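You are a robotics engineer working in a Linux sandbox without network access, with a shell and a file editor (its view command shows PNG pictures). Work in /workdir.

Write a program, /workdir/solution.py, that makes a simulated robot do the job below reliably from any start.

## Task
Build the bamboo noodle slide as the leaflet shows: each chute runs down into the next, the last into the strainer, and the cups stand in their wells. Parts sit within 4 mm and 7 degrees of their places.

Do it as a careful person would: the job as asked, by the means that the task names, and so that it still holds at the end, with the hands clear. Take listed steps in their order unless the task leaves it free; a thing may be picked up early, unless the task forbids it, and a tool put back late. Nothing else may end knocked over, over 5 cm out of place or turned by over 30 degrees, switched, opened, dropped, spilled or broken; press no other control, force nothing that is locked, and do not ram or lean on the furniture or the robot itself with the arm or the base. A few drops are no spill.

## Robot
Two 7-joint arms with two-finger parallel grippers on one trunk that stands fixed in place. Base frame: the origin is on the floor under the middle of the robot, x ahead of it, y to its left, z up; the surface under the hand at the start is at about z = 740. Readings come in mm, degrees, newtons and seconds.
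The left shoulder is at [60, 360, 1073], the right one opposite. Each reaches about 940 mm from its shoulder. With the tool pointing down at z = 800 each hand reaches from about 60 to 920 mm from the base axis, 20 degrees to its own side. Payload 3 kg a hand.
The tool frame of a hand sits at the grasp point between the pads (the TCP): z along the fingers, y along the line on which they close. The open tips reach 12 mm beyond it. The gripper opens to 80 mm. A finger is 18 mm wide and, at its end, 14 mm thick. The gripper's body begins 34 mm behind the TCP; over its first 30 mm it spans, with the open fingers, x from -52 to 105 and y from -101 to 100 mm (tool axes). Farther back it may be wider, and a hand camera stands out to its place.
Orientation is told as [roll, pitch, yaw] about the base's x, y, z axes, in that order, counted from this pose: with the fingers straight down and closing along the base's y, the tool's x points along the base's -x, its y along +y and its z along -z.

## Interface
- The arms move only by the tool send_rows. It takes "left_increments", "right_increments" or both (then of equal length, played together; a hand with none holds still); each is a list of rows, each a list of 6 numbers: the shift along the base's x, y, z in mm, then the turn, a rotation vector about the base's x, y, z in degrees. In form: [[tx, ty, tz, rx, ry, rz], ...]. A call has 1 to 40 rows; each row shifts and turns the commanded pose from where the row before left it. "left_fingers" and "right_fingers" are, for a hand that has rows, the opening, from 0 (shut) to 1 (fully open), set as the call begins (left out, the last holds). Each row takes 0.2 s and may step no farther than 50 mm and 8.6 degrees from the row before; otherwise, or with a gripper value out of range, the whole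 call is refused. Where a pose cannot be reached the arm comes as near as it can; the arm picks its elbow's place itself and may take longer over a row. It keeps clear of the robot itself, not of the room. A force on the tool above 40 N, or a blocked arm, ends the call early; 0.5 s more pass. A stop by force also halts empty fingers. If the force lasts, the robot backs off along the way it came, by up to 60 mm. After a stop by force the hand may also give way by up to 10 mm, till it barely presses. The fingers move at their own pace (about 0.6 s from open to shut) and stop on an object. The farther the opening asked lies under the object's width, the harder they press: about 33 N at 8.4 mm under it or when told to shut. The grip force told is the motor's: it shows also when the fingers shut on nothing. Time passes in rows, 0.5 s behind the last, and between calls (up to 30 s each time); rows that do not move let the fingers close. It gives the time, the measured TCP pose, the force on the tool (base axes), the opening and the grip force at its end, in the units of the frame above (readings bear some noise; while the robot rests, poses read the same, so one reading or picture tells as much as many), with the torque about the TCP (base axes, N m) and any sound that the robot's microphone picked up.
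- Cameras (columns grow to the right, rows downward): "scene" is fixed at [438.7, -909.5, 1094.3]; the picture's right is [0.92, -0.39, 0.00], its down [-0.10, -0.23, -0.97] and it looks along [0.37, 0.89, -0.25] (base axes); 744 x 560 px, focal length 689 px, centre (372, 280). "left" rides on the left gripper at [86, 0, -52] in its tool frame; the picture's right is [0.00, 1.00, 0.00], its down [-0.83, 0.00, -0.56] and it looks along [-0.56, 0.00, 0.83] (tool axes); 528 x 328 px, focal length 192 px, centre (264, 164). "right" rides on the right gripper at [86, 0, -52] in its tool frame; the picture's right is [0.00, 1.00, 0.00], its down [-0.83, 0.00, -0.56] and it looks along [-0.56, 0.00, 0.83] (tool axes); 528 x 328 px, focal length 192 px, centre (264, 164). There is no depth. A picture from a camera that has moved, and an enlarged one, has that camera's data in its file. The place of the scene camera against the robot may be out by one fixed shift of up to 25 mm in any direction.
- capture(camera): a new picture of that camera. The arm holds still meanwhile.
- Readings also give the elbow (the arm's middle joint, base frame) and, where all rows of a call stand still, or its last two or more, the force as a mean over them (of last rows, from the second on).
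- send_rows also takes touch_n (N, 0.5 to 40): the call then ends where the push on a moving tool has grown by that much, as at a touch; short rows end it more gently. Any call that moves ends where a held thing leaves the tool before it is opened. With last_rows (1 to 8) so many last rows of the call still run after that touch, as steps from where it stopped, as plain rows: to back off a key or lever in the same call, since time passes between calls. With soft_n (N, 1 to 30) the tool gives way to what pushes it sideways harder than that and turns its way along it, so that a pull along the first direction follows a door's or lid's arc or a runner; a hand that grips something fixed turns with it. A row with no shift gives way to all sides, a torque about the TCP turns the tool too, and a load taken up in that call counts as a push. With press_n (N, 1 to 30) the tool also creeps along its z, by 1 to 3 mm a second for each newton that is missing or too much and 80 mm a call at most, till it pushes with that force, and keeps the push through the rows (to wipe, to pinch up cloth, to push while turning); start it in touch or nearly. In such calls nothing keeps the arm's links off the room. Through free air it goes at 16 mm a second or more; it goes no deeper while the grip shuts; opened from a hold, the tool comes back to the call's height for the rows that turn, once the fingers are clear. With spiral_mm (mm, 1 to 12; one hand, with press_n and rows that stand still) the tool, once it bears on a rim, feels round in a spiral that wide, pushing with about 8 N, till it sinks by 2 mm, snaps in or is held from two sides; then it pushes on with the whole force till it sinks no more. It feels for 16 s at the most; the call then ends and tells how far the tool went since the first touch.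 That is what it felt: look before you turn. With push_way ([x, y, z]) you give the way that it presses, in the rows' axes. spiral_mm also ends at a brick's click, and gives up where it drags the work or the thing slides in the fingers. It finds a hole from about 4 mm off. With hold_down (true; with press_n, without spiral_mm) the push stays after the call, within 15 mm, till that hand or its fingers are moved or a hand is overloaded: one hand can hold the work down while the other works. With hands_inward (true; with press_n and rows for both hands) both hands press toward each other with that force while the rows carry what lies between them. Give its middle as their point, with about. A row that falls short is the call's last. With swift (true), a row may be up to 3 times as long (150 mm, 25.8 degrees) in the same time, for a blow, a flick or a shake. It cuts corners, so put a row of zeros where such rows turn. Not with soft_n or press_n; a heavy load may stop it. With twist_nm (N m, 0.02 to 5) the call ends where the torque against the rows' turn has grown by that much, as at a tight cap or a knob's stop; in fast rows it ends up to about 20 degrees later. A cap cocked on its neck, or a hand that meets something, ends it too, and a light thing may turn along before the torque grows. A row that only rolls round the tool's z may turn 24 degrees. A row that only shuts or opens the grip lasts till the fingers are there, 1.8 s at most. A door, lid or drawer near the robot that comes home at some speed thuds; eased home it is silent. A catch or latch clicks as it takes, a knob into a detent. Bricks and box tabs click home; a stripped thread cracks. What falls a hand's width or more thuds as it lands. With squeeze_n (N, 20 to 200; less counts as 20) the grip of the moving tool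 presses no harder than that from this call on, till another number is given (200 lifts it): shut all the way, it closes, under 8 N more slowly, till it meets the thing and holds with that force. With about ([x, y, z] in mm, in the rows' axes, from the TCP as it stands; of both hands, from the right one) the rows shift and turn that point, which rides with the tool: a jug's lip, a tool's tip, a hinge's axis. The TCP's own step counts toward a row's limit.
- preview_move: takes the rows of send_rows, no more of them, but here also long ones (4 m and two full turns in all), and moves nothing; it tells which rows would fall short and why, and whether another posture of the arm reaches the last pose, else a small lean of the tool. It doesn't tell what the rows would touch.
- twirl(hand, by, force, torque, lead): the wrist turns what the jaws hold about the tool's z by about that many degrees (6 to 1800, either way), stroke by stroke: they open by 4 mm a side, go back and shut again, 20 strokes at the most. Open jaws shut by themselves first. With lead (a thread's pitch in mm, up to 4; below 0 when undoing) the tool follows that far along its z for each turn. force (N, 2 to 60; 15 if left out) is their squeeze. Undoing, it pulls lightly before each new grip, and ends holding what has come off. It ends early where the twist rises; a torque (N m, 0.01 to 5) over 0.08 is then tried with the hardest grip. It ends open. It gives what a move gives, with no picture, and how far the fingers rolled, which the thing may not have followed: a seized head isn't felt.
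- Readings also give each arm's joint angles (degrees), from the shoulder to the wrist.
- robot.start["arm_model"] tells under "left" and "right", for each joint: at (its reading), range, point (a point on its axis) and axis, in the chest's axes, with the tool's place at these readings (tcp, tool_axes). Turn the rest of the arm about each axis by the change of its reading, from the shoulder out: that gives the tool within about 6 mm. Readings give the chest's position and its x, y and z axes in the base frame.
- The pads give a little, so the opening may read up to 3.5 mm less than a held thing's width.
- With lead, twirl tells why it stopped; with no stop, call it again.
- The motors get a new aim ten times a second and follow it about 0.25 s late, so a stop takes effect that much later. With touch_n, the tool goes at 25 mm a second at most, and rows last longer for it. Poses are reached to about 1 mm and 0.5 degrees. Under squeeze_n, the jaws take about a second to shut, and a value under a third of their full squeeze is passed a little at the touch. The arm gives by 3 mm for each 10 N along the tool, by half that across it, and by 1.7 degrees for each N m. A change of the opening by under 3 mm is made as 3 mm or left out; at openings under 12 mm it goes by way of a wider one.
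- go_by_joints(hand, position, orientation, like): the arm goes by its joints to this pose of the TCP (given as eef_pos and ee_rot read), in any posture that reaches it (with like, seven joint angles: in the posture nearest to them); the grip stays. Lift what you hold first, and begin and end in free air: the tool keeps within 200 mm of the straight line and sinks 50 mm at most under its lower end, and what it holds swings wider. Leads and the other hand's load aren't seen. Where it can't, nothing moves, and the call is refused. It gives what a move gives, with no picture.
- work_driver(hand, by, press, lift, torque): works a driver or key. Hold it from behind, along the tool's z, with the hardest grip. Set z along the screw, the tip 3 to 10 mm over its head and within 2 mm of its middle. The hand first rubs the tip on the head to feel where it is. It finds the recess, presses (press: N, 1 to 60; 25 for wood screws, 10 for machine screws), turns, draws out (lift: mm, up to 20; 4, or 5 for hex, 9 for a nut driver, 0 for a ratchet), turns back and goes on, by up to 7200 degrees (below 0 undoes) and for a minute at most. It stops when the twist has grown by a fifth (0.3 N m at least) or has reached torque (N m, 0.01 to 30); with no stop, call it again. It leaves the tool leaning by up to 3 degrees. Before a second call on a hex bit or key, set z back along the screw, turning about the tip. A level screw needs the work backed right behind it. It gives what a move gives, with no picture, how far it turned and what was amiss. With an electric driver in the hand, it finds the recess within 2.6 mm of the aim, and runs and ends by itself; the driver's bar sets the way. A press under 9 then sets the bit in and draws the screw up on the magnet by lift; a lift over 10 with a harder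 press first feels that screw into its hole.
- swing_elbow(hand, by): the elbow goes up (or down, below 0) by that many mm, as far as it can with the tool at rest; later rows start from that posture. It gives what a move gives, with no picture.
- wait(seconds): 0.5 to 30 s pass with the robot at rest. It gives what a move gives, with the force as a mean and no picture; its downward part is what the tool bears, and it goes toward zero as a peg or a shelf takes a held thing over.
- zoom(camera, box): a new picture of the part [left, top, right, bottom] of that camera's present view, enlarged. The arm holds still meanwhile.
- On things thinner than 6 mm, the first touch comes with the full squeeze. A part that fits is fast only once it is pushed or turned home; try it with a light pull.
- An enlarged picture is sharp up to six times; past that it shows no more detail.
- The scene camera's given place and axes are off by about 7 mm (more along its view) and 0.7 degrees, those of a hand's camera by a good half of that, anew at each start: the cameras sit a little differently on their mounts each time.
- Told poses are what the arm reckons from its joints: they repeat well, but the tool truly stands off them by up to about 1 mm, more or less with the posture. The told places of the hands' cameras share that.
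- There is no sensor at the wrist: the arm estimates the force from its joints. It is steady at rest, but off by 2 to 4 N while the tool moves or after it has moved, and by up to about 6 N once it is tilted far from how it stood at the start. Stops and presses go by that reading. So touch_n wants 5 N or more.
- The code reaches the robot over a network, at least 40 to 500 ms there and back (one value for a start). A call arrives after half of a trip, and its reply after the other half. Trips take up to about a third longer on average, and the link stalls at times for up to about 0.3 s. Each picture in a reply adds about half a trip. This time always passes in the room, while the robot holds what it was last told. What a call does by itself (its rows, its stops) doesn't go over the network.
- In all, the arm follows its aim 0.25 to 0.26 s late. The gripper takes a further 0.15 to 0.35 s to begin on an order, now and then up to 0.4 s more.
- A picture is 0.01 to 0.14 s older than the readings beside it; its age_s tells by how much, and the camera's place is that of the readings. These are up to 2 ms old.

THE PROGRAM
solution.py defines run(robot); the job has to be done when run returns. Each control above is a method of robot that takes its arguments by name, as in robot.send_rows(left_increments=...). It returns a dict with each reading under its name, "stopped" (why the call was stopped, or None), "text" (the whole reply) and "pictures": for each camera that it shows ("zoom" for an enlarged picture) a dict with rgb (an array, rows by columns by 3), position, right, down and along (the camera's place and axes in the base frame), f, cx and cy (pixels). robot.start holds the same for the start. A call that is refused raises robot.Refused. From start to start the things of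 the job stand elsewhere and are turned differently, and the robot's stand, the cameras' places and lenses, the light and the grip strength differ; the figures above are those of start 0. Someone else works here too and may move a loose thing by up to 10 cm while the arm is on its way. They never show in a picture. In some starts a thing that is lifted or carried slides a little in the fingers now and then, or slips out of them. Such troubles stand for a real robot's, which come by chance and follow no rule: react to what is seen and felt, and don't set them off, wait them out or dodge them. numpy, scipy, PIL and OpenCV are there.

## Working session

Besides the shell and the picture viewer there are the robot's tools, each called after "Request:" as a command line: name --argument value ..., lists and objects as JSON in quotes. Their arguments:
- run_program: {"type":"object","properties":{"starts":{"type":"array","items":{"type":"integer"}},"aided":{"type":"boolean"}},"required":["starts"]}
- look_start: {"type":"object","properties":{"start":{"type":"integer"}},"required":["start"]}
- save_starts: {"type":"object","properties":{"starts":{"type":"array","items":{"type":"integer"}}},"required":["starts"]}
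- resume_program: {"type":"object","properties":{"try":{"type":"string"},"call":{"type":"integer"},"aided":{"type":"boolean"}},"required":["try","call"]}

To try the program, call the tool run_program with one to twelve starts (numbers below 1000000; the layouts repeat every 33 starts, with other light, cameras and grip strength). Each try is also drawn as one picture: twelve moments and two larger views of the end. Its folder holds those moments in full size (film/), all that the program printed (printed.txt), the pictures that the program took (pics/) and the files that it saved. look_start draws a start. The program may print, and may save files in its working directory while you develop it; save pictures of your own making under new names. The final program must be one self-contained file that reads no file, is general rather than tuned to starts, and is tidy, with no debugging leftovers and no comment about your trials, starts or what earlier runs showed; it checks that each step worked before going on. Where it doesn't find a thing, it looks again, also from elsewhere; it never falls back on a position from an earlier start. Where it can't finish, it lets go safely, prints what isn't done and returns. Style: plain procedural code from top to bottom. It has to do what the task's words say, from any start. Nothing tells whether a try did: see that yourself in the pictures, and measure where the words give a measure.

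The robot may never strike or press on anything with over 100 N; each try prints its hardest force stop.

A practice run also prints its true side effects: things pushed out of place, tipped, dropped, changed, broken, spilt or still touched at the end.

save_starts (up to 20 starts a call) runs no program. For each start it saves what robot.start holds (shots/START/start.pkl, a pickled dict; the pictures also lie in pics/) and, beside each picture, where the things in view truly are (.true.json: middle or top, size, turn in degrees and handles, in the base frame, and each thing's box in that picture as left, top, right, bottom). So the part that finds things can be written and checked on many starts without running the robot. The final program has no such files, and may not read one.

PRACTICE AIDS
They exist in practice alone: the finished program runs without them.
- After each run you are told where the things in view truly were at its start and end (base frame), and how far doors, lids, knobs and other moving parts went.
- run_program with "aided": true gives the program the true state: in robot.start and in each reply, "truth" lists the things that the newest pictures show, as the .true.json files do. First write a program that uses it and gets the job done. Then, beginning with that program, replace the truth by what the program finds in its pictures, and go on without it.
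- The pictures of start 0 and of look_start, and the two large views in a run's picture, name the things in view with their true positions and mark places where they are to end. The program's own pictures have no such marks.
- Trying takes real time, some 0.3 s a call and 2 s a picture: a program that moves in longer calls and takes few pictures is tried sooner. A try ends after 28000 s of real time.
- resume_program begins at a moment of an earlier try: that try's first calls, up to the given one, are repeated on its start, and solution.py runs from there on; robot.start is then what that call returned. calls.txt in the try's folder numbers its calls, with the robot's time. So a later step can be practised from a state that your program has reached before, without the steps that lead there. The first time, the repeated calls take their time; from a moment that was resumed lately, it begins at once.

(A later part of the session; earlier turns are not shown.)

```bash
cd /workdir && sed -n 300,530p src/d_plan.py
```

```text
    loose = sorted((other for other in loose_parts() if other is not thing and distance(other) < 220), key=distance)
    built = [other for name in STEPS for other in present() if other["step"] == name and other is not thing]
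    gone = loose[::-1] if hardship_without(loose) < np.inf else built + loose[::-1]
    now, least = hardship_without([]), hardship_without(gone)
    for other in list(gone) if least + 2 < now else []:
        fewer = [rest for rest in gone if rest is not other]
        may_stay = not any(other is upper for rest in fewer for upper in held_down_by(rest))
        if may_stay and hardship_without(fewer) < min(now - 1.5, least + (10 if other["step"] else 2.5)):
            gone = fewer
    for other in ([rest for rest in gone if rest["step"] is None] or gone)[::-1] if least + 2 < now else []:
        if not held_down_by(other) and other["moves"] < 4 and other["tries"] < TRIES_A_PART:
            skin = MODELS[other["kind"]]["skin"]
            move = move_aside(other, takes_of(other), free_spots(other, shun=places),
                              lambda spot: max(0, hardship_without(gone, carry(spot, skin)) - least))
            move = make_room(other, [other["pose"]], depth - 1) if move["cost"] == np.inf and depth else move
            if move["cost"] < np.inf:
                return move
    return dict(cost=np.inf)


def sweep_move(thing, points):
    """For a part that lies against the board's edge: a sweep away from it with the open fingers astride the part."""
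    skin, middle, board, best = skin_of(thing), middle_of(thing), world["board"]["pose"], dict(cost=np.inf)
    local, everything = carry(inverse(board), middle)[:2], cloud([points, skin])
    away = unit(board[:3, :2] @ (local - np.clip(local, (-190, -98.5), (190, 98.5))))
    goal, heading = shifted(thing["pose"], SWEEP * away), np.degrees(np.arctan2(away[1], away[0]))
    if not over_board(skin, 25).any() or gap(bodies_of([dict(thing, pose=goal)]), points, False) < 5 or not away.any():
        return best
    for along, spin, lean in block((0, 20, -20, 40, -40), (90, 270, 65, 245, 115, 295), (0, 22, -22)):
        tool = tool_of(np.r_[middle[:2], world["table"] + BOARD_TOP + 17, 0, lean, heading + spin]) @ frame((along, 0, 0))
        tool[2, 3], inside = world["table"] + BOARD_TOP + 17, carry(inverse(tool), skin)
        sides = inside[np.abs(inside[:, 0]) < 14, 1]
        if len(sides) > 20 and np.ptp(sides) < 68:
            tool, opening = tool @ frame((0, (sides.min() + sides.max()) / 2, 0)), np.ptp(sides) + 12
            for hand in HANDS:
                cost = abs(along) / 15 + access(hand, tool, opening, everything)
                cost += access(hand, shifted(tool, SWEEP * away), opening, points) if cost < np.inf else 0
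                if cost < best["cost"]:
                    best = dict(cost=cost, hand=hand, thing=thing, sweep=SWEEP * away, step=None, goal=goal,
                                grip=dict(tool=inverse(thing["pose"]) @ tool, opening=opening, width=opening - 12))
    return best


def tidy_move(thing):
    """The next move toward standing a fallen or stray part on the open table: at once, by way of laying it on its side,
    by way of putting it down in the open as it is, or by first sweeping it free or making room."""
    kind, takes, points, standing = thing["kind"], takes_of(thing), surroundings(thing), free_spots(thing)
    move, sides = move_aside(thing, takes, standing), [rest for rest in MODELS[kind]["rests"] if abs(rest[2, 2]) < 0.5]

    def onward(spot, goals):
        return move_aside(thing, grip_costs(kind, spot, points), goals[:120])["cost"]

    for rest in sides if move["cost"] > 9 and lean_of(thing["pose"]) > 30 else []:
        detour = move_aside(thing, takes, free_spots(thing, rest), lambda spot: onward(spot, standing))
        move = detour if detour["cost"] + 2 * thing["moves"] < move["cost"] else move
    if move["cost"] == np.inf and sides and thing["moves"] < 7:
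        as_it_is = resting(MODELS[kind]["skin"], MODELS[kind]["middle"], tuple(-thing["pose"][2, :3]))
        lying = free_spots(thing, sides[0])
        move = move_aside(thing, takes, free_spots(thing, as_it_is), lambda spot: min(20, onward(spot, lying)))
    if move["cost"] == np.inf and thing["moves"] < 7:
        move = sweep_move(thing, points)
    for to_sweep in (False, True):
        move = move if move["cost"] < np.inf else make_room(thing, [thing["pose"]], 2, to_sweep)
    return move


def building_move(name):
    """The next move toward this step: a part straight to its place, by way of a spot on the table,
    or first making room."""
    kind, goal, options = STEPS[name]["kind"], seat_of(name), []
    for thing in loose_parts():
        if thing["kind"] == kind and lean_of(thing["pose"]) < 30 and thing["tries"] < TRIES_A_PART:
            takes, gives = (grip_costs(kind, pose, surroundings(thing)) for pose in (thing["pose"], goal))
            options.append((dict(best_move(thing, takes, goal, gives), step=name), thing, takes, gives))
    best = min((option[0] for option in options), key=lambda move: move["cost"], default=dict(cost=np.inf))
    if best["cost"] < 4.5 or not options:
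        return best
    _, thing, takes, gives = min(options, key=lambda option: lowest(option[2]))
    if lowest(takes) + lowest(gives) > 5:
        clearing = make_room(thing, [thing["pose"], goal])
        if clearing["cost"] + 4 < best["cost"]:
            return clearing
    if lowest(gives) < np.inf:
        points = surroundings(thing)
        detour = move_aside(thing, takes, free_spots(thing), lambda spot: best_move(
            dict(thing, pose=spot, failed=[]), grip_costs(kind, spot, points, gives), goal, gives)["cost"])
        if detour["cost"] + 3 + 2 * thing["moves"] < best["cost"]:
            return detour
    return best


def rescue_move(name, spared):
    """A move that takes away a loose part which this step would shut in."""
    fixed = fixed_points()
    ahead = cloud([fixed, carry(seat_of(name), MODELS[STEPS[name]["kind"]]["skin"])])
    for thing in loose_parts():
        if thing is not spared and thing["moves"] < 4 and thing["tries"] < TRIES_A_PART:
            then = hardship(thing["kind"], thing["pose"], ahead)
            if then > 5 and hardship(thing["kind"], thing["pose"], fixed) + 1.5 < then:
                move = move_aside(thing, takes_of(thing), free_spots(thing), lambda spot: hardship(thing["kind"], spot, ahead))
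                move = move if move["cost"] < np.inf else make_room(thing, [thing["pose"]])
                if move["cost"] < np.inf:
                    return move
    return None


def next_move(may_skip):
    """What to move next: parts that have fallen or are shut in, then for the first step that is still open
    any part that it would shut in, then its own part."""
    for thing in loose_parts():
        is_handy = is_standing(thing) and hardship(thing["kind"], thing["pose"], fixed_points()) < np.inf
        move = dict(cost=np.inf) if is_handy or thing["tries"] >= TRIES_A_PART else tidy_move(thing)
        if move["cost"] < np.inf:
            return move
    for name in [name for name in STEPS if not is_done(name)][:None if may_skip else 1]:
        move = building_move(name) if is_done(STEPS[name]["base"]) else dict(cost=np.inf)
        if move["cost"] < np.inf:
            return move["step"] and rescue_move(name, move["thing"]) or move
    return None


# ---------------------------------------------------------------- paths

def tool_of(numbers):
    """The tool pose for a place, a lean about the turned x and y axes, and a turn about the vertical."""
    return frame(numbers[:3], turn((0, 0, numbers[5])) @ turn((numbers[3], numbers[4], 0)) @ DOWN)


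def numbers_of(hand, tool):
    """The reverse of tool_of, with the turn counted as the arm's last joint can take it."""
    _, _, z, w = Rotation.from_matrix(tool[:3, :3] @ DOWN).as_quat()
    spin = np.degrees(2 * np.arctan2(z, w))
    lean = turn_of(turn((0, 0, -spin)) @ tool[:3, :3] @ DOWN)
    outward = tool[:3, 3] - world["shoulders"][hand]
    expected = np.degrees(np.arctan2(outward[1], outward[0])) - SIDE[hand] * posture(hand, tool)[3]
    return np.r_[tool[:3, 3], lean[:2], spin + 360 * round((expected - spin) / 360)]


def length_of(a, b):
    return max(np.linalg.norm(b[:3] - a[:3]), 3.0 * np.linalg.norm(b[3:] - a[3:]))


def toll(path, grounded):
    """The length of a path, weighted by its risk. An empty hand is safest high up. A load, which would touch
    the table with the tool at the grounded height, is safest low, off the board and far from the table's edge."""
    shares = np.linspace(0.05, 0.95, 10)[:, None]
    total = 0.0
    for a, b in zip(path, path[1:]):
        places = a[:3] + shares * (b - a)[:3]
        risk = np.maximum(0, 1000 - places[:, 2]) / 150
        if grounded is not None:
            risk = np.abs(places[:, 2] - grounded) / 35 + np.maximum(0, 625 - places[:, 0]) / 25 + over_board(places)
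        total += length_of(a, b) * (0.7 + risk.mean()) + 30
    return total


def sketches(hand, ends, empty, chance):
    """Many paths to choose from: straight, up and over, and by way of points nearer to the shoulder."""
    def way_out(numbers, rise, back, aside, height, righted):
        inward = unit((world["shoulders"][hand] - numbers[:3]) * (1, 1, 0))
        above = numbers + (0, 0, rise, 0, 0, 0)
        clear = above + np.r_[back * inward + aside * np.cross(inward, (0, 0, 1)), 0, 0, 0]
        clear[2] = max(clear[2], height)
        clear[3:5] *= 1 - righted
        return [above, clear]

    lower, upper = sorted(at[2] for at in ends)
    pairs = [[[], []]]
    for height in upper + np.arange(0, 330, 30.0):
        for backs in ((0, 0), (130, 0), (0, 130), (130, 130)):
            pairs.append([way_out(at, height - at[2], back, 0, height, 0) for at, back in zip(ends, backs)])
    for _ in range(400):
        height = chance.uniform(lower, upper + 260)
        pairs.append([way_out(at, chance.choice((0.0, 30.0, 60.0, 110.0, 170.0)), chance.uniform(0, 330),
                              chance.uniform(-140, 140), height, chance.choice((0, 1)) * empty) for at in ends])
    paths = [[ends[0]] + out + back[::-1] + [ends[1]] for out, back in pairs]
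    return [[path[0]] + [b for a, b in zip(path, path[1:]) if length_of(a, b) > 1e-6] for path in paths]


def varied(path, chance):
    """The path with one waypoint left out, moved, or added."""
    path, k, choice = list(path), chance.integers(1, len(path)), chance.random()
    if choice < 0.15 and k < len(path) - 1:
        return path[:k] + path[k + 1:]
    if choice < 0.45 or k == len(path) - 1:
        path.insert(k, path[k - 1] + chance.random() * (path[k] - path[k - 1]))
    step = chance.normal(size=6) * (70, 70, 50, 0, 0, 25) * (chance.random(6) < 0.6) * chance.choice((0.3, 1.0, 1.6))
    path[k] = path[k] + step
    return path


def route(hand, start, end, opening, points, load=None):
    """Waypoints of a free path between two tool poses, or None, and the margin that it keeps."""
    ends = [numbers_of(hand, start), numbers_of(hand, end)]
    slack = [room(hand, pose, opening, points, load) for pose in (start, end)]
    farthest = max(711.0, posture(hand, start)[2] + 1, posture(hand, end)[2] + 1)
    chance, known, grounded = np.random.default_rng(1), {}, None
    if load is not None:
        grounded = start[2, 3] - carry(start @ load[1], MODELS[load[0]]["skin"])[:, 2].min() + world["table"]

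    def is_clear(numbers, margin):
        tool = tool_of(numbers)
        needed = min([margin] + [least - 1.5 + 0.08 * length_of(numbers, at) for least, at in zip(slack, ends)])
        awkward = strain(hand, tool, farthest) == np.inf and length_of(numbers, ends[0]) > 60
        return not awkward and room(hand, tool, opening, points, load) >= needed

    def is_free(path, margin):
        keys = [(margin, a.tobytes(), b.tobytes()) for a, b in zip(path, path[1:])]
        if not all(known.get(key, True) for key in keys):
            return False
        for key, a, b in zip(keys, path, path[1:]):
            if key not in known:
                shares = np.linspace(1, 0, int(length_of(a, b) / 14) + 1, endpoint=False)
                known[key] = all(is_clear(a + share * (b - a), margin) for share in shares[np.argsort(-shares * 4 % 1)])
            if not known[key]:
                return False
        return True

    paths = sorted(sketches(hand, ends, load is None, chance), key=lambda path: toll(path, grounded))
    for margin in (26, 14, 6, 2.5):
        for path in paths:
            if is_free(path, margin):
                for _ in range(0 if load is None or len(path) < 2 else 700):
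                    trial = varied(path, chance)
                    if toll(trial, grounded) < toll(path, grounded) - 3 and is_free(trial, margin):
                        path = trial
                return path, margin
    return None, 0
```

```bash
cd /workdir && sed -n 1,380p src/e_act.py
```

```text
# ---------------------------------------------------------------- moving

PARKING = {hand: tool_of(np.array([660, 510 * SIDE[hand], 1075, 0, -25, -80.0 * SIDE[hand]])) for hand in HANDS}
EASY_JOINTS = [-15, 15, 0, 100, 0, 60, -100]


def other_hand(hand):
    return HANDS[hand == "left"]


def tool_now(hand):
    reading = world["reading"]
    axes = Rotation.from_euler("xyz", reading[hand + "_ee_rot"], degrees=True).as_matrix()
    return frame(reading[hand + "_eef_pos"], axes @ DOWN)


def opening_now(hand):
    return world["reading"][hand + "_opening"]


def is_near(pose, other, shift, angle):
    off = difference(pose, other)
    return np.linalg.norm(off[:3]) < shift and np.linalg.norm(off[3:]) < angle


def is_at(hand, tool, shift, angle):
    return is_near(tool_now(hand), tool, shift, angle)


def send(hand, poses, **options):
    """Leads the commanded pose through the given poses, a row each; False if something stopped it."""
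    for first in range(0, len(poses), 40):
        chain = [world["aims"][hand]] + poses[first:first + 40]
        rows = [difference(after, before).tolist() for before, after in zip(chain, chain[1:])]
        world["reading"] = world["robot"].send_rows(**{hand + "_increments": rows}, **options)
        world["aims"][hand] = chain[-1]
        if world["reading"]["stopped"]:
            start, way = chain[1][:3, 3], unit(chain[-1][:3, 3] - chain[1][:3, 3])
            on_line = frame(start + way * (way @ (tool_now(hand)[:3, 3] - start)), chain[-1][:3, :3])
            world["aims"][hand] = on_line if "touch_n" in options else tool_now(hand)
            world["doubt"] |= "touch_n" not in options
            break
    if not is_at(hand, world["aims"][hand], 3.5, 2):
        world["aims"][hand] = tool_now(hand)
    return not world["reading"]["stopped"]


def poses_between(a, b, pace):
    turning = np.linalg.norm(b[3:5] - a[3:5]) + abs(b[5] - a[5])
    count = max(1, int(np.ceil(max(np.linalg.norm(b[:3] - a[:3]) / pace, turning / min(7.5, pace / 3)))))
    return [tool_of(a + (b - a) * k / count) for k in range(1, count + 1)]


def glide(hand, tool, pace=15.0, **options):
    """A short straight move."""
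    a, b = numbers_of(hand, world["aims"][hand]), numbers_of(hand, tool)
    b[5] = a[5] + (b[5] - a[5] + 180) % 360 - 180
    return send(hand, poses_between(a, b, pace) + [tool] * ("touch_n" not in options), **options)


def feel_to(hand, start, end, point, pace, touch):
    """Goes to start and from there to end by touch, making up for what a point of the tool was off at start."""
    if not glide(hand, start) or not (is_at(hand, start, 2.5, 2) or glide(hand, start) and is_at(hand, start, 4, 2)):
        return False
    off = carry(start, point) - carry(tool_now(hand), point)
    off *= np.linalg.norm(off) > 0.6
    count = int(np.linalg.norm(end[:3, 3] - start[:3, 3]) / pace) + 1
    poses = [shifted(start, off + (end[:3, 3] - start[:3, 3]) * k / count) for k in range(count + 1)]
    return send(hand, poses, touch_n=touch)


def set_fingers(hand, opening):
    if abs(opening - opening_now(hand)) > 1.5:
        send(hand, [world["aims"][hand]], **{hand + "_fingers": opening / 80})


def follow(hand, path, pace):
    """Runs along the waypoints, resting a moment at each so that no corner is cut."""
    tool = tool_of(path[-1])
    poses = [pose for a, b in zip(path, path[1:]) for pose in poses_between(a, b, pace) + [tool_of(b)] * 2]
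    if not send(hand, poses or [tool]):
        return False
    return is_at(hand, tool, 3.5, 2) or is_at(hand, tool, 15, 6) and glide(hand, tool) and is_at(hand, tool, 3.5, 2)


def travel(hand, tool):
    """Takes the empty hand to a pose by a free path, the slower the tighter that is."""
    path, margin = route(hand, world["aims"][hand], tool, opening_now(hand), surroundings())
    return path is not None and follow(hand, path, 18 if margin < 10 else 38)


def climb(hand):
    """Takes the hand straight up, above anything that may stand where it is not known to."""
    here = world["aims"][hand]
    for back in (0, 40, 80):
        above = raised(backed(here, back), max(0, 1040 - backed(here, back)[2, 3]))
        if strain(hand, above) < np.inf and room(hand, above, opening_now(hand), surroundings()) > 10:
            return travel(hand, above)
    return False


def is_contorted(hand):
    joints = world["reading"][hand + "_joint angles"]
    return max(abs(joints[0]), abs(joints[2])) > 70 or abs(joints[4]) > 100


def park(hand):
    """Takes an arm back to its own side, from where its camera watches the board."""
    if not is_at(hand, PARKING[hand], 10, 10) and not travel(hand, PARKING[hand]):
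        if not (climb(hand) and travel(hand, PARKING[hand])):
            return False
    set_fingers(hand, 80)
    if is_contorted(hand):
        robot, reading = world["robot"], world["reading"]
        try:
            world["reading"] = robot.go_by_joints(hand=hand, position=reading[hand + "_eef_pos"],
                                                  orientation=reading[hand + "_ee_rot"], like=EASY_JOINTS)
            world["aims"][hand] = tool_now(hand)
        except robot.Refused:
            pass
    return True


# ---------------------------------------------------------------- looking

SHAKE = np.array([0.3, 0.3, 0.3, 0.05, 0.05, 0.05])
MOUNT = np.array([5, 5, 8, 0.5, 0.5, 0.5])
STANDING = np.array([4, 4, 0.6, 0.15, 0.15, 6])
ANYHOW = np.array([5, 5, 2, 3, 3, 6])
TABLE = (545, 1100, -560, 630)
LOOKOUTS = dict(left=[(700, 330, 1070, 0, 0, 0), (590, 90, 1070, 0, 0, 35),
                      (720, 290, 1080, -4, -14, -75), (750, 200, 1070, 0, 30, -180)],
                right=[(600, -110, 1030, 0, 0, -25), (640, -330, 1040, 0, 0, 0),
                       (700, -330, 1030, 0, 0, 80), (750, -220, 1020, 0, 30, 180)])


def look(hand, *subjects, whole=True):
    """A whole picture from the hand's camera, and an enlarged one of each set of points."""
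    robot, shake, camera = world["robot"], np.zeros(6), world["cameras"][hand]
    replies = [robot.capture(camera=hand)] if whole else []
    for points in subjects:
        pixels, _, inside = project(dict(camera, told=tool_now(hand) @ camera["told"]), points)
        if inside.sum() >= 3:
            low, high = pixels[inside].min(0) - 5, pixels[inside].max(0) + 5
            half = camera["size"] * np.clip(((high - low) / camera["size"]).max(), 1 / 6, 1) / 2
            middle = np.clip((low + high) / 2, half, camera["size"] - half)
            if half[0] < 0.42 * camera["size"][0] or not whole:
                replies.append(robot.zoom(camera=hand, box=np.r_[middle - half, middle + half].tolist()))
    other = other_hand(hand)
    blinds = [(tool_now(hand), body) for body in fingers_at(opening_now(hand)) + [PALM]]
    blinds += [(tool_now(other), body) for body in fingers_at(opening_now(other)) + HAND]
    return [view_of(next(iter(reply["pictures"].values())), camera["mount"], shake, blinds) for reply in replies]


def wide_ones(views):
    return [view for view in views if view["f"] < 1.1 * min(other["f"] for other in views)]


def assembly():
    """The board and what is built on it, as one group to fit."""
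    built = [thing for thing in present() if thing["step"] is not None]
    return built, frame(world["board"]["pose"][:3, 3]), np.array([3, 3, 0.7, 0.1, 0.1, 1])


def nearest_like(goal, thing):
    """Of the poses that are as good as the goal for this part, the one turned most like the part."""
    symmetry = MODELS[thing["kind"]]["symmetry"] or 0.001
    return goal @ upright(0, 0, 0, symmetry * round(yaw_of(inverse(goal) @ thing["pose"]) / symmetry))


def turn_by_sign(thing, views, loyalty):
    """Finds on which side the spout has its pipe, or at which end a fallen post has its peg."""
    height, others = POSTS.get(thing["kind"], PEG) - PEG, [other for other in present() if other is not thing]
    turns, beyond = [upright(0, 0, 0, yaw) for yaw in range(0, 360, 5)], (0, 27)
    if height:
        ends = (np.eye(4), frame((0, 0, height), turn((180, 0, 0))))
        turns, beyond = [end @ upright(0, 0, 0, yaw) for end in ends for yaw in range(0, 90, 15)], (2, height + 1)

    def evidence(motion):
        trial = dict(thing, pose=thing["pose"] @ motion)
        share, count = support(trial, views, others, 1.2, True, beyond)
        sunk = skin_of(trial)[:, 2].min() < skin_of(thing)[:, 2].min() - 5
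        return (share - 0.35) * count + 160 * loyalty * (motion is turns[0]) - 100 * sunk

    thing["pose"] = thing["pose"] @ max(turns, key=evidence)


def fit_loose(thing, views, loyalty=0.0):
    """Fits a loose thing. A standing post is also fitted by the way its square peg is turned, and keeps to
    the known turn unless another fits better by more than the loyalty. Other round things keep theirs,
    or when they lie are counted as lying on their x axis."""
    before, others = thing["pose"], [other for other in present() if other is not thing]
    group = [thing], frame(middle_of(thing)), STANDING if is_standing(thing) else ANYHOW
    adjust([group], views, others, (4, 3, 2, 1.5, 1, 1))
    if thing["kind"] == "spout" or thing["kind"] in POSTS and lean_of(before) > 30 and not loyalty:
        turn_by_sign(thing, views, loyalty)
        adjust([group], views, others, (3, 2, 1.5, 1, 1))
    pose, symmetry = thing["pose"], MODELS[thing["kind"]]["symmetry"]
    if symmetry < 360 and abs(pose[2, 2]) < 0.8:
        thing["pose"] = pose @ upright(0, 0, 0, np.degrees(np.arctan2(-pose[2, 1], -pose[2, 0])))
    elif symmetry == 0:
        thing["pose"] = nearest_like(pose, dict(thing, pose=before))
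    elif symmetry == 90:
        trials = []
        for yaw in range(0, 90, 15):
            trial = dict(thing, pose=pose @ upright(0, 0, 0, yaw))
            adjust([([trial], frame(pose[:3, 3]), np.array([0.3, 0.3, 0.2, 0.03, 0.03, 10]))], views, others,
                   (1.5, 1.2, 1, 0.8, 0.6, 0.5))
            trials.append((support(trial, views, others, 0.3, True)[0] + loyalty * (yaw == 0), trial["pose"]))
        thing["pose"] = nearest_like(max(trials, key=lambda entry: entry[0])[1], dict(thing, pose=before))


def is_borne_out(thing, views):
    share, count = support(thing, views, present())
    return share > 0.45 and count > 30


def check_seat(name, thing, views):
    """Whether the pictures show the part sitting in its place; if so, it has fulfilled that step."""
    thing.update(step=None, pose=nearest_like(seat_of(name), thing))
    adjust([([thing], frame(thing["pose"][:3, 3]), np.array([2, 2, 2, 1, 1, 2])), assembly()], views, present(),
           (4, 3, 2, 1.5, 1, 1))
    if is_borne_out(thing, views) and is_near(thing["pose"], nearest_like(seat_of(name), thing), 3, 5):
        thing["step"] = name
    return thing["step"] == name


def is_gone(thing, view):
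    """Whether a picture that shows the thing's place well fails to show the thing. What is built needs more proof."""
    distance = np.linalg.norm(middle_of(thing) - lens_of(view)[:3, 3])
    others, within = [other for other in present() if other is not thing], max(1.6, distance / 200)
    share, count = support(thing, [view], others, within)
    if distance > 2.2 * view["f"] or count < (80 if thing["step"] else 40) or share > 0.5:
        return False
    trial = dict(thing)
    adjust([([trial], frame(middle_of(thing)), np.array([2, 2, 2, 0.3, 0.3, 0.5]))], [view], others, (4, 3, 2))
    return max(share, support(trial, [view], others, within)[0]) < (0.28 if thing["step"] else 0.38)


def check_map(views):
    """Marks the things in plain view as lost if they are not where they were. True if all is as it was."""
    unchanged = True
    for thing in present():
        covered = thing["step"] in STEPS and (borne_by(thing) or world["board"]["lost"])
        exempt = covered or thing["kind"] == "leaflet" or "hold" in thing
        if not exempt and any(is_gone(thing, view) for view in views[:1 if thing["step"] is None else None]):
            thing["lost"], unchanged = True, False
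    return unchanged


def lay_board(pose):
    """Puts the board flat on the table at this pose, with all that is built on it."""
    before, flat = world["board"]["pose"], upright(*pose[:2, 3], world["table"], yaw_of(pose))
    for thing in world["things"]:
        if thing["step"] in STEPS:
            thing["pose"] = flat @ np.linalg.inv(before) @ thing["pose"]
    world["board"].update(pose=flat, step="board", lost=False)


# ---------------------------------------------------------------- finding

def places_in(area, pitch=6):
    """A grid on the table, or on the board where that is known to lie."""
    low, high = np.maximum(area[::2], TABLE[::2]), np.minimum(area[1::2], TABLE[1::2])
    places = block(np.arange(low[0], high[0], pitch), np.arange(low[1], high[1], pitch), [world["table"]])
    if pitch < 10:
        places[:, 2] += BOARD_TOP * over_board(places)
    return places.reshape(-1, 3)


def area_round(place, reach):
    return place[0] - reach, place[0] + reach, place[1] - reach, place[1] + reach


def overlaps(thing, others):
    """Whether the thing would stand where one of the others is."""
    points = [carry(other["pose"], MODELS[other["kind"]]["skin"] * (scale, scale, 1))
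              for other in others for scale in ((1, 0.7) if other["kind"] in PARTS else (1,))]
    return gap([(thing["pose"], body) for body in MODELS[thing["kind"]]["solids"]], cloud(points), False) < -4


def find_board(views, calibrating=False):
    """Finds the board. When calibrating, it is first found in each picture by itself, and the fit gives
    the height of the table and the errors of the cameras' mounts too."""
    wides, mounts = wide_ones(views), [camera["mount"] for camera in world["cameras"].values()] * calibrating
    for attempt, basis in enumerate([wides] + [[view] for view in wides] * calibrating):
        for values in mounts + [view["shake"] for view in views]:
            values[:] = 0
        for pose, _ in standing_guesses("board", places_in((600, 1000, -300, 300), 16), basis, world["table"], 3)[:1]:
            trial, pivot = new_thing("board", pose), frame(pose[:3, 3])
            for view in wides * calibrating:
                leeway = np.array([12, 12, 12, 0.5, 0.5, 1.5])
                alone = polish("board", pose, pivot, leeway, [view], world["table"], (10, 7, 5, 3, 2, 1.5), 1000)[0]
                view["shake"][:3] = pose[:3, 3] - alone[:3, 3]
            adjust([([trial], pivot, np.array([20, 20, 0.4, 0.01, 0.01, 5]))], views, [],
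                   (5, 5, 5, 4, 4, 3, 3, 2, 1.5, 1, 1), SHAKE, MOUNT if calibrating else None)
            shares = [support(trial, [view for view in views if view["mount"] is mount], [])[0] for mount in mounts]
            if min(shares) > 0.78 - 0.02 * attempt if calibrating else support(trial, views, [])[0] > 0.4:
                world["table"] = trial["pose"][2, 3] if calibrating else world["table"]
                lay_board(trial["pose"])
                return True
    return False


def strangeness(views, area):
    """Points over the area, and how well the pictures agree that something is there which is not on the map.
    What the map explains is blanked out of these pictures for the searches that follow."""
    for view in views:
        clues_of(view, world["table"])["free"] = uncovered(view, bodies_of(present())[1:])
    places = np.vstack([places_in(area, 9) + (0, 0, height) for height in (12, 30, 48, 70)])
    poses = np.tile(np.eye(4), (len(places), 1, 1))
    poses[:, :3, 3] = places
    return places, likeness(spots(block((-4, 4), (-4, 4), [0]), STRANGE), poses, views, world["table"])


def next_lead(views, hand, seen):
    """The place on this hand's side that is most worth a close look, apart from those seen, or None."""
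    places, scores = strangeness(views, TABLE)
    open_ = (scores > 0.6) & (SIDE[hand] * places[:, 1] > -150) & (cdist(places, seen + [(0, 0, 0)]).min(1) > 90)
    best = np.argsort(-scores * open_)[:min(open_.sum(), 2500)]
    places, weights = places[best], (scores[best] - 0.55) ** 2
    if len(places) < 5:
        return None
    apart, away = cdist(places, places), cdist(places, [middle_of(thing) for thing in missing()]).min(1)
    heart = ((apart < 30) @ weights * np.exp(-away / 300)).argmax()
    return np.average(places, 0, weights * (apart[heart] < 100) * (apart < 30)[apart[heart] < 45].any(0))


def suspects(views, area, fallen):
    """Poses in the area that lost things may have, each with its merit, the best first. A thing that has been
    handled is only sought when fallen poses are sought too."""
    wides, table, found = wide_ones(views), world["table"], []
    places, scores = strangeness(wides, area)
    strange = places[(scores > max(0.5, scores.max(initial=0) - 0.2)) & fallen]
    for kind in sorted({thing["kind"] for thing in missing() if fallen or thing["moves"] + thing["tries"] < 2} - {"board"}):
        places = places_in(area, 6 if kind in PARTS else 16)
        standing = standing_guesses(kind, places, wides, table, 2 * PARTS.get(kind, 1) + 4)
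        lying = fallen_guesses(kind, strange, wides, table) if len(strange) and kind in PARTS else []
        for k, (pose, score) in enumerate(standing + lying):
            trial, stands = new_thing(kind, pose), k < len(standing)
            if score > 0.4:
                leeway = STANDING * (2, 2, 0.1, 0.1, 0.1, 1) if stands else 2 * ANYHOW
                adjust([([trial], frame(middle_of(trial)), leeway)], wides, present(),
                       (3, 2, 1.5, 1.5) if stands else (6, 5, 4, 3, 3, 2, 2, 1.5, 1.5))
                score = merits(kind, trial["pose"][None], wides, table, 1, True)[0] - 0.6 if fallen else score
                share, count = support(trial, wides, present(), 1.0 if kind in PARTS else 1.5)
                if not overlaps(trial, present()):
                    found.append((score + share * count / (count + 30) + POSTS.get(kind, 0) / 1500, trial))
    return sorted(found, key=lambda entry: -entry[0])


def restore(trial):
    """Puts a lost thing of this kind back on the map."""
    lost = [thing for thing in missing() if thing["kind"] == trial["kind"]]
    thing = min(lost, key=lambda thing: np.linalg.norm(middle_of(thing) - middle_of(trial)))
    thing.update(pose=trial["pose"], step=trial["step"], lost=False, sought=False)


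def is_wanted(kind):
    return any(thing["kind"] == kind for thing in missing())


def identify(views, area, fallen):
    """Looks in the pictures for the lost things, first in their places on the board, then in the area."""
    if world["board"]["lost"] and not find_board(views):
        return
    for name, step in STEPS.items():
        if is_wanted(step["kind"]) and is_done(step["base"]) and not is_done(name):
            trial = new_thing(step["kind"], seat_of(name))
            if likeness(MODELS[step["kind"]]["spots"], trial["pose"][None], wide_ones(views), world["table"]) > 0.25:
                if check_seat(name, trial, views):
                    restore(trial)
    taken = []
    for merit, trial in suspects(views, area, fallen):
        if merit > 0.95 and is_wanted(trial["kind"]) and not overlaps(trial, taken):
            if trial["kind"] in PARTS:
                fit_loose(trial, views)
            if trial["kind"] not in PARTS or is_borne_out(trial, views):
```

```bash
cd /workdir && sed -n 380,720p src/e_act.py; cat src/z_debug.py; cat t18.py; cat ex/sab.py
```

```text
            if trial["kind"] not in PARTS or is_borne_out(trial, views):
                restore(trial)
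                taken.append(trial)


def lookout(hand, numbers, *subjects):
    """Takes pictures from a standpoint over the table, raised as far as it takes to be clear."""
    for rise in range(0, 240, 30):
        tool = tool_of(np.array(numbers, float) + (-rise / 2, 0, rise, 0, 0, 0))
        if strain(hand, tool) < np.inf and room(hand, tool, 80, surroundings()) >= AMPLE:
            if travel(hand, tool):
                set_fingers(hand, 80)
                return look(hand, *subjects)
            break
    return []


def examine(hand, place):
    """Looks at a place closely from up to three sides, and identifies what is there."""
    camera, views, spins = world["cameras"][hand]["told"], [], []
    for distance, lean, spin in block((250, 310, 390), (15, -10, -30), (0, -60, -120, -180, 50)):
        axes = tool_of(np.array([0, 0, 0, 0, lean, spin * SIDE[hand]]))[:3, :3]
        tool = frame(place - axes @ carry(camera, (0, 0, distance)), axes)
        if len(spins) < 3 and spin not in spins and tool[2, 3] > 900 and strain(hand, tool) < 2:
            in_sight = not hidden(place[None] + (0, 0, 15), (tool @ camera)[:3, 3], bodies_of(present())).any()
            if in_sight and room(hand, tool, 80, surroundings()) >= AMPLE and travel(hand, tool):
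                views += look(hand, place + drum(70, -20, 70, 40))
                spins.append(spin)
    if views:
        check_map(views[:1])
        identify(views, area_round(place, 130), True)


def survey():
    """Finds the board, calibrates the hand cameras on it, and finds the parts and the leaflet."""
    views = []
    middle, sides = block((680, 880), (-190, 170), [760]), block((700, 960), (170, 420), (780, 930))
    park("right")
    for hand in HANDS:
        for numbers in LOOKOUTS[hand]:
            views += lookout(hand, numbers, *([middle, sides] if hand == "left" else [middle]))
        park(hand)
    if not views or not find_board(views, True):
        return False
    identify(views, TABLE, False)
    return True


def search(first):
    """Checks the map and looks over the whole table for lost things, beginning with the given hand."""
    views, world["doubt"] = [], False
    climb(first)
    for hand in (first, other_hand(first)):
        for numbers in LOOKOUTS[hand][::-1]:
            fresh = lookout(hand, numbers)
            if fresh:
                adjust([assembly()], fresh, present(), (3, 2, 1), SHAKE)
                check_map(fresh)
                views += fresh
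            if len(views) > 1:
                identify(views, TABLE, False)
                if not missing():
                    return
        seen = []
        while views and missing() and not world["board"]["lost"] and len(seen) < 3 + len(missing()):
            seen.append(next_lead(views, hand, seen))
            if seen[-1] is None:
                break
            examine(hand, seen[-1])
        if not missing():
            return
        park(hand)


# ---------------------------------------------------------------- taking and placing

CLASPED = np.array([2.0, 0.7, 2.0, 1.0, 3.0, 1.0])
PINCHED = np.array([2.0, 1.0, 2.0, 3.0, 4.0, 4.0])
NUDGES = [(0, 0, 0), (0, 0, 0), (0, 0, 4), (0, 0, -4), (-2, 0, 0), (2, 0, 0), (0, 2, 0), (0, -2, 0)]


def is_holding(hand):
    """Whether the fingers stand as they did when they had just taken the part."""
    return abs(opening_now(hand) - world["width"]) < 1.5 + 0.05 * world["width"]


def approach(move):
    """Comes to the part in two stages, looking at it and at its neighbours each time. False if they have changed."""
    hand, thing, grip = move["hand"], move["thing"], move["grip"]
    standoff, views = backed(thing["pose"] @ grip["tool"], STANDOFF), []
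    rises = (max(90, 990 - standoff[2, 3]), 90, 60, 130, 180)
    overviews = [raised(backed(standoff, back), rise) for rise in rises for back in (0, 40)]
    overviews = [tool for tool in overviews if strain(hand, tool) < np.inf and room(hand, tool, 70, surroundings()) > 8]
    for tool in overviews[:1] + [None]:
        if not views and not overviews:
            set_fingers(hand, grip["opening"])
        if not travel(hand, backed(thing["pose"] @ grip["tool"], STANDOFF) if tool is None else tool):
            thing["failed"].append((hand, grip))
            return False
        set_fingers(hand, grip["opening"])
        fresh, expected = look(hand, skin_of(thing)), thing["pose"]
        views += fresh
        fit_loose(thing, views, 0.05)
        share, count = support(thing, fresh, present())
        if share < 0.4 and count > 30 or tool is None and not is_borne_out(thing, views):
            thing.update(pose=expected, lost=True)
        if not check_map(fresh) or thing["lost"]:
            identify(fresh, area_round(middle_of(thing), 250), False)
            return False
    return True


def carrying_path(move, start, hold):
    """Waypoints from a tool pose to where the part, held in this way, hovers over its goal, or None."""
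    hand, thing, end = move["hand"], move["thing"], raised(move["goal"], LIFT) @ inverse(hold)
    path = route(hand, start, end, move["grip"]["width"], surroundings(thing), (thing["kind"], hold))[0]
    return path and path + [path[-1] - (0, 0, LIFT - HOVER, 0, 0, 0)]


def take(move):
    """Goes to the part, plans its way, grips it and lifts it clear. Gives that way, or None."""
    hand, thing, grip = move["hand"], move["thing"], move["grip"]
    if not approach(move):
        return None
    tool, points = thing["pose"] @ grip["tool"], surroundings(thing)
    lift = way_out(thing["kind"], thing["pose"], points)
    is_free = lift is not None and all(room(hand, shifted(tool, way), grip["opening"], points) > 1 for way in (0, lift))
    path = is_free and strain(hand, tool, 718) < np.inf and carrying_path(move, shifted(tool, lift), inverse(grip["tool"]))
    if path and (is_at(hand, backed(tool, STANDOFF), 4, 4) or travel(hand, backed(tool, STANDOFF))):
        if feel_to(hand, backed(tool, STANDOFF - 12), tool, (0, 0, 0), 5, 9) and is_at(hand, tool, 3, 2):
            set_fingers(hand, 0)
            if abs(opening_now(hand) - grip["width"]) < max(2.2, 0.12 * grip["width"]):
                thing["hold"], world["width"] = inverse(tool_now(hand)) @ thing["pose"], opening_now(hand)
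                thing.update(step=None, moves=thing["moves"] + 1)
                return path if glide(hand, shifted(tool, lift), 8) else None
            set_fingers(hand, grip["opening"])
        glide(hand, backed(tool, STANDOFF), 9)
    thing["failed"].append((hand, grip))
    return None


def sweep(move):
    """Sets the open fingers astride the part and rolls or slides it clear."""
    hand, thing = move["hand"], move["thing"]
    if approach(move):
        tool = thing["pose"] @ move["grip"]["tool"]
        if feel_to(hand, backed(tool, STANDOFF - 12), tool, (0, 0, 0), 5, 9):
            glide(hand, shifted(tool, move["sweep"]), 3, touch_n=8)
        glide(hand, backed(world["aims"][hand], STANDOFF), 6)
        thing.update(pose=move["goal"], moves=thing["moves"] + 1, lost=True)


def measure_held(move):
    """Measures how the part sits in the fingers, and in the same pictures where the assembly is."""
    hand, thing = move["hand"], move["thing"]
    tool = tool_now(hand)
    thing["pose"] = tool @ thing["hold"]
    views = look(hand, carry(thing["pose"], drum(45, -HOVER, 45, 0)) if move["step"] else skin_of(thing))
    leeway = PINCHED if move["grip"]["width"] < 10 else CLASPED
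    groups = [([thing], tool, leeway)] + ([assembly()] if move["step"] else [])
    if move["step"] and MODELS[thing["kind"]]["symmetry"]:
        views += look(other_hand(hand), carry(thing["pose"], drum(70, -60, 70, 60)), whole=False)
    spans = (3, 3, 2, 1.5, 1, 1, 0.7, 0.7)
    adjust(groups, views, present(), spans, SHAKE)
    share = support(thing, views, present())[0]
    if share < 0.5:
        first, sliding = thing["pose"], leeway * (3, 1, 4, 2, 3, 2)
        thing["pose"] = polish(thing["kind"], first, tool, sliding, views[:1], world["table"], (6, 5, 3, 2, 1.5, 1), 1500)[0]
        adjust(groups, views, present(), spans, SHAKE)
        if support(thing, views, present())[0] < share + 0.05 + np.linalg.norm(difference(thing["pose"], first)) / 90:
            thing["pose"] = first
    share = support(thing, views, present())[0]
    check_map(views[:1])
    unshake = views[0]["told"] @ inverse(nudged(views[0]["told"], views[0]["shake"]))
    for member in (member for group in groups for member in group[0]):
        member["pose"] = unshake @ member["pose"]
    thing["hold"] = inverse(tool) @ thing["pose"]
    return share > 0.35


def line_up(move, offset):
    """Brings the held part over its goal by sight. Gives the tool's pose with the part at home, or None."""
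    hand, thing, name = move["hand"], move["thing"], move["step"]
    for _ in range(4):
        if not is_holding(hand) or not measure_held(move) and name or name and not is_done(STEPS[name]["base"]):
            return None
        goal = nearest_like(seat_of(name), thing) if name else move["goal"]
        tool = nudged(goal, np.r_[offset[:2], 0, 0, 0, offset[2]]) @ inverse(thing["hold"])
        if strain(hand, tool, 718) == np.inf or room(hand, tool, opening_now(hand), surroundings(thing)) < 0:
            return None
        if is_at(hand, raised(tool, HOVER), 5, 1.8 + abs(offset[2])):
            break
        glide(hand, raised(tool, HOVER), 8)
    return tool


def put(move, path):
    """Carries the held part over its goal, lines it up and lowers it by touch. True if it went home."""
    hand, thing = move["hand"], move["thing"]
    if not path or not follow(hand, path, 20):
        return False
    for offset in NUDGES if move["step"] else NUDGES[:2]:
        tool = line_up(move, offset)
        if tool is None:
            return False
        feel_to(hand, raised(tool, PEG + 5), raised(tool, -4), thing["hold"][:3, 3], 2.2, 7)
        if not is_holding(hand):
            return False
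        if tool_now(hand)[2, 3] - tool[2, 3] < 3.5:
            return True
        glide(hand, raised(tool, HOVER), 6)
    return False


def set_down(move, origin):
    """Puts a part that cannot be placed as it is held back on the table; failing that, where it came from."""
    hand, thing, tried = move["hand"], move["thing"], 0
    spots_ = ([origin] if is_standing(dict(pose=origin)) else []) + free_spots(thing)[:200]
    yaws = range(0, 360, 45) if MODELS[thing["kind"]]["symmetry"] < 360 else [0]
    for goal in (spot @ upright(0, 0, 0, yaw) for spot in spots_ for yaw in yaws):
        if tried < 4 and is_holding(hand):
            if access(hand, goal @ inverse(thing["hold"]), move["grip"]["opening"], surroundings(thing)) < 5:
                tried, aside = tried + 1, dict(move, goal=goal, step=None)
                if put(aside, carrying_path(aside, world["aims"][hand], thing["hold"])):
                    return True
    path = is_holding(hand) and carrying_path(dict(move, goal=origin), world["aims"][hand], inverse(move["grip"]["tool"]))
    if path:
        follow(hand, path, 20)
    return False


def lower_until_borne(move):
    """Lowers whatever the fingers still hold until something bears it, as far as the hand has room."""
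    hand, points, depth = move["hand"], surroundings(move["thing"]), 0
    while depth < 300 and room(hand, raised(world["aims"][hand], -depth - 4), move["grip"]["opening"], points) > 2:
        depth += 4
    glide(hand, raised(world["aims"][hand], -depth), 4, touch_n=6)


def carry_out(move):
    """Makes one move: takes a part, puts it into its place or onto the table, lets go and looks at it."""
    hand, thing, step = move["hand"], move["thing"], move["step"]
    path = take(move)
    if "hold" not in thing:
        return
    origin = thing["pose"]
    is_down = put(move, path)
    if not is_down and is_holding(hand):
        thing["failed"].append((hand, move["grip"]))
        is_down, step = set_down(move, origin), None
    if not is_down and opening_now(hand) > 1.5:
        lower_until_borne(move)
    thing["pose"] = tool_now(hand) @ thing.pop("hold")
    if opening_now(hand) > 1.5:
        set_fingers(hand, move["grip"]["opening"])
        glide(hand, backed(world["aims"][hand], STANDOFF), 9)
    if is_down:
        views = look(hand, skin_of(thing))
        if step:
            thing["lost"] = not check_seat(step, thing, views)
        else:
            fit_loose(thing, views, 0.05)
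            thing["lost"] = not is_borne_out(thing, views)
        check_map(views)
    else:
        thing.update(pose=raised(thing["pose"], world["table"] - skin_of(thing)[:, 2].min()), lost=True)
        world["doubt"] = True
    if not world["board"]["lost"]:
        lay_board(world["board"]["pose"])


def build(may_skip):
    """Makes move after move, looking for whatever gets lost on the way, until none is left to make."""
    while sum(thing["tries"] for thing in world["things"]) < TRIES_IN_ALL:
        if world["doubt"] or any(not thing["sought"] for thing in missing()):
            search(world["hand"])
            for thing in missing():
                thing["sought"] = True
        move = None if world["board"]["lost"] else next_move(may_skip)
        if move is None:
            return
        world["hand"] = move["hand"]
        move["thing"]["tries"] += 1
        park(other_hand(move["hand"]))
        if is_contorted(move["hand"]):
            park(move["hand"])
        if "sweep" in move:
            sweep(move)
        else:
            carry_out(move)


def inspect():
    """Takes both hands away and checks the slide from both sides."""
    for hand in HANDS:
        park(hand)
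    for hand in HANDS if not world["board"]["lost"] else ():
        views = look(hand, np.vstack([skin_of(thing) for thing in assembly()[0]]), whole=False)
        if views:
            adjust([assembly()], views, present(), (4, 3, 2, 1.5, 1), SHAKE)
            check_map(views)


def begin(robot):
    """Sets up an empty map, learns where the cameras sit on the hands, and raises the hands."""
    chest, board = np.array(robot.start["chest position"]), new_thing("board", np.eye(4), True)
    things = [new_thing(kind, np.eye(4), True) for kind, count in dict(PARTS, leaflet=1).items() for _ in range(count)]
    world.update(robot=robot, reading=robot.start, things=[board] + things, board=board, table=740.0, doubt=False,
                 shoulders={hand: chest + robot.start["arm_model"][hand]["point"][0] for hand in HANDS},
                 cameras={}, aims={}, hand="left", width=0.0)
    for hand in HANDS:
        camera = view_of(robot.start["pictures"][hand], np.zeros(6), np.zeros(6), [])
        world["cameras"][hand] = dict(camera, told=inverse(tool_now(hand)) @ camera["told"])
        world["aims"][hand] = tool_now(hand)
    for hand in HANDS:
        glide(hand, raised(world["aims"][hand], max(0, 1090 - world["aims"][hand][2, 3])), 30)


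def run(robot):
    begin(robot)
    if survey() or survey():
        for may_skip in (False, False, False, True):
            build(may_skip)
            inspect()
            if all(is_done(name) for name in STEPS):
                break
            for thing in missing():
                thing["sought"] = False
    undone = [name for name in STEPS if not is_done(name)]
    print("Not done: " + ", ".join(undone) if undone else "The noodle slide is built.")


# ---- debug layer (development only)
import builtins, pickle, time, traceback, functools
np.set_printoptions(suppress=True, linewidth=200, precision=1)
_f = open('out.txt', 'w'); _depth = [0]; _n = [0]; _t0 = time.time()
def log(*a): builtins.print('%5.0f' % world.get('reading', {}).get('time', 0), ' ' * _depth[0], *a, file=_f, flush=True)
def _short(a):
    if isinstance(a, dict) and 'grip' in a:
        g = a['grip']; return '<%s %s w%d lean%d hd%d step=%s cost%.1f at %s goal %s>' % (a['hand'], a['thing']['kind'], g['width'], np.degrees(np.arccos(min(1, -g['tool'][2, 2]))), g.get('heading', 0), a.get('step'), a['cost'], _short(a['thing']['pose']), _short(a['goal']))
    if isinstance(a, dict) and 'kind' in a and 'pose' in a: return '<%s %s>' % (a['kind'], _short(a['pose']))
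    if isinstance(a, np.ndarray) and a.shape == (4, 4): return '(%.1f,%.1f,%.1f|y%.1f l%.1f)' % (*a[:3, 3], yaw_of(a), lean_of(a))
    if isinstance(a, list): return '[%d]' % len(a)
    if isinstance(a, tuple): return '(' + ','.join(_short(x) for x in a) + ')'
    if isinstance(a, (float, np.floating)): return '%.2f' % a
    return str(a)[:60]
def _wrap(name, before=True, after=None):
    fn = globals()[name]
    @functools.wraps(fn)
    def w(*a, **k):
        if before: log(name, *[_short(x) for x in a])
        _depth[0] += 1; t = time.process_time()
        try: r = fn(*a, **k)
        finally: _depth[0] -= 1
        t = time.process_time() - t
        if after:
            after(r, *a, **k)
            if t > 8 and name != 'follow': log('cpu', name, '%.0f' % t)
        elif not before or (r is not None and r is not True): log(name, '->', _short(r), *([] if before else [_short(x) for x in a]), 'cpu %.0f' % t if t > 3 else '')
        return r
    globals()[name] = w
class _Robot:
    def __init__(s, r): s.Refused = r.Refused; s.r = r; s.start = r.start; s.calls = 0
    def __getattr__(s, name):
        def f(**k):
            r = getattr(s.r, name)(**k); s.calls += 1
            if name == 'send_rows' and (r['stopped'] or 'touch_n' in k):
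                h = 'left' if 'left_increments' in k else 'right'
                log('  #%d' % s.calls, 'STOP' if r['stopped'] else 'no touch', str(r['stopped'])[:150], r[h + '_eef_pos'], 'F', r[h + '_force'], 'o', r[h + '_opening'])
            if 'sound' in str(r.get('text', '')).lower() and name == 'send_rows': log('  SOUND', [l for l in r['text'].split('\n') if 'sound' in l.lower()])
            if name == 'go_by_joints': log('NOTE go_by_joints', r[k['hand'] + '_joint angles'])
            if 'truth' in r and name == 'capture': s.truth = r['truth']
            return r
        return f
def _after_look(views, hand, *s, **k):
    _n[0] += 1
    slim = [dict({k: v for k, v in view.items() if k not in ('logs', 'clues')}, jpg=cv2.imencode('.png', view['raw'][..., ::-1])[1], raw=None) for view in views]
    pickle.dump(dict(views=slim, things=[{k: v for k, v in t.items() if k != 'failed'} for t in world['things']], table=world['table'], reading={k: v for k, v in world['reading'].items() if k != 'pictures'}, truth=getattr(world['robot'], 'truth', None)), open('look%03d.pkl' % _n[0], 'wb'))
    log('look%03d' % _n[0], '#%d' % world['robot'].calls, hand, numbers_of(hand, tool_now(hand)), [int(v['f']) for v in views], 'o', opening_now(hand), 'q', np.round(world['reading'][hand + '_joint angles'][3:]))
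_view_of = view_of
def view_of(picture, *a): return dict(_view_of(picture, *a), raw=np.asarray(picture['rgb']))
def _after_held(r, move):
    th = move['thing']; d = difference(th['hold'] @ move['grip']['tool'], np.eye(4))
    log('held', r, 'slip(tool)', d, 'pose', _short(th['pose']), 'board', _short(world['board']['pose']), 'sup', _last.get(id(th)))
_last = {}
def _after_support(r, thing, *a, **k): _last[id(thing)] = (round(float(r[0]), 2), r[1])
def _after_travel(r, hand, path, pace):
    tool = tool_of(path[-1]); d = difference(tool_now(hand), tool)
    if not r or np.abs(d).max() > 2: log('travel', r, hand, numbers_of(hand, tool), 'err', d, world['reading'][hand + '_joint angles'])
def _after_map(r, views):
    if not r: log('check_map lost', [(_short(t), _last.get(id(t))) for t in world['things'] if t['lost']])
def _after_identify(r, *a): log('identified', *[_short(t) + ('LOST' if t['lost'] else '') for t in world['things'] if t['step'] in (None, 'board')], [c['mount'] for c in world['cameras'].values()])
def _after_seat(r, name, thing, views):
    if r or any(thing is t for t in world['things']): log('check_seat', name, r, difference(thing['pose'], nearest_like(seat_of(name), thing)), _last.get(id(thing)))
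def _after_fingers(r, hand, o):
    if o == 0: log('closed', opening_now(hand), world['reading'][hand + '_grasp_force'], world['reading'][hand + '_force'])
def _after_settle(r, hand, tool):
    if not is_at(hand, tool, .6, .4): log('settle', r, difference(tool_now(hand), tool), world['reading'][hand + '_joint angles'])
def _after_feel(r, hand, start, end, point, *a):
    log('felt', r, 'off at point', carry(tool_now(hand), point) - carry(end, point), 'track', difference(tool_now(hand), world['aims'][hand]))
def _after_route(r, *a):
    if r[0] is None: log('NO ROUTE', a[0], numbers_of(a[0], a[1]), numbers_of(a[0], a[2]))
    elif r[1] < 6: log('NOTE tight route', r[1])
for _name in ('sweep', 'carry_out', 'search', 'set_down', 'survey', 'examine', 'inspect', 'lower_until_borne'): _wrap(_name)
def _after_fit(r, thing, *a): log('fit_loose', _short(thing))
def _after_next(r, *a):
    todo = [n for n in STEPS if not is_done(n)]
    if r is None and todo: log('NOTE no move for', todo)
    if world['reading']['time'] > 2400: raise RuntimeError('sim time cap')
def _after_suspects(r, views, area, fallen): log('suspects', np.round(area), fallen, *['%.2f%s' % (m, _short(t)) for m, t in r[:8]])
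def _after_borne(r, thing, views):
    if not r and _last.get(id(thing))[0] > 0.25: log('not borne out', _short(thing), _last.get(id(thing)))
for _name, _fn in dict(fit_loose=_after_fit, next_move=_after_next, suspects=_after_suspects, is_borne_out=_after_borne).items(): _wrap(_name, False, _fn)
def _only_false(name):
    _wrap(name, False, lambda r, *a, **k: None if r else log(name, 'FAILED'))
for _name in ('take', 'put', 'approach', 'park'): _only_false(_name)
for _name, _fn in dict(look=_after_look, measure_held=_after_held, support=_after_support, follow=_after_travel, check_map=_after_map, identify=_after_identify, check_seat=_after_seat, set_fingers=_after_fingers, feel_to=_after_feel, route=_after_route).items(): _wrap(_name, False, _fn)
_run = run
def run(robot):
    try: _run(_Robot(robot))
    except Exception:
        log(traceback.format_exc()); raise
    log('END real %.0f cpu %.0f' % (time.time() - _t0, time.process_time()))
# planner from a logged state: t18.py RUN LOOK
from t5 import *
def state(run,n):
    d=load_look(run,n)
    for t in world['things']: t.pop('hold',None)
    return d
def diagnose(th,top=8):
    pts=surroundings(th); R=[]
    for fam in GRIPS[th['kind']]:
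        for g in fam:
            tool=th['pose']@g['tool']
            if tool[2,2]<STEEPEST and grip_fits(th['kind'],g):
                for h in HANDS:
                    if strain(h,tool)<np.inf:
                        f=gap([(tool,b) for b in fingers_at(g['opening'])],pts); p=gap([(tool,b) for b in HAND],pts)
                        R.append((min(f,p),'%s w%d z%.0f lean%.0f tilt%.0f fingers %.1f hand %.1f access %.1f'%(h,g['width'],g['tool'][2,3],np.degrees(np.arccos(-g['tool'][2,2])),np.degrees(np.arccos(-tool[2,2])),f,p,access(h,tool,g['opening'],pts))))
    print('way',way_out(th['kind'],th['pose'],pts))
    for r in sorted(R,key=lambda r:-r[0])[:top]: print(r[1])
if __name__=='__main__':
    state(sys.argv[1],int(sys.argv[2]))
    for th in loose_parts():
        if not is_standing(th): print(th['kind'],middle_of(th),lean_of(th['pose'])); diagnose(th)
    if len(sys.argv)>3:
        t0=time.time(); print(simulate(),time.time()-t0)

# ---- test fixture: lets go of a part at a random point of its way
_send = send; _dice = []
_ODDS = dict(tub=.15, strainer=.15, cup=.2, chute=.25, spout=.5)
def send(hand, poses, **options):
    held = [t for t in world['things'] if 'hold' in t]
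    if not _dice: _dice.append(np.random.default_rng(int(abs(world['robot'].start['left_eef_pos'][0] * 10)) + 2))
    if held and not options and not held[0].get('dropped'):
        th = held[0]
        if th.get('armed') != th['moves']:
            th['armed'] = th['moves']
            th['fuse'] = 2 + int(_dice[0].exponential(9)) if _dice[0].random() < _ODDS.get(th['kind'], .2) else 10 ** 6
        k = th['fuse']
        if k < len(poses):
            th['dropped'] = True
            if k and not _send(hand, poses[:k]): return False
            _send(hand, poses[k:k + 3], **{hand + '_fingers': min(1, (world['width'] + 8) / 80)})
            at = poses[min(k + 1, len(poses) - 1)] @ th['hold']
            log('NOTE let go of', th['kind'], 'at', np.round(at[:3, 3] - (0, 0, 740)), 'row', k, 'of', len(poses))
            _send(hand, [world['aims'][hand]], **{hand + '_fingers': 0}); world['doubt'] = True
            return False
        th['fuse'] -= len(poses)
    return _send(hand, poses, **options)
```

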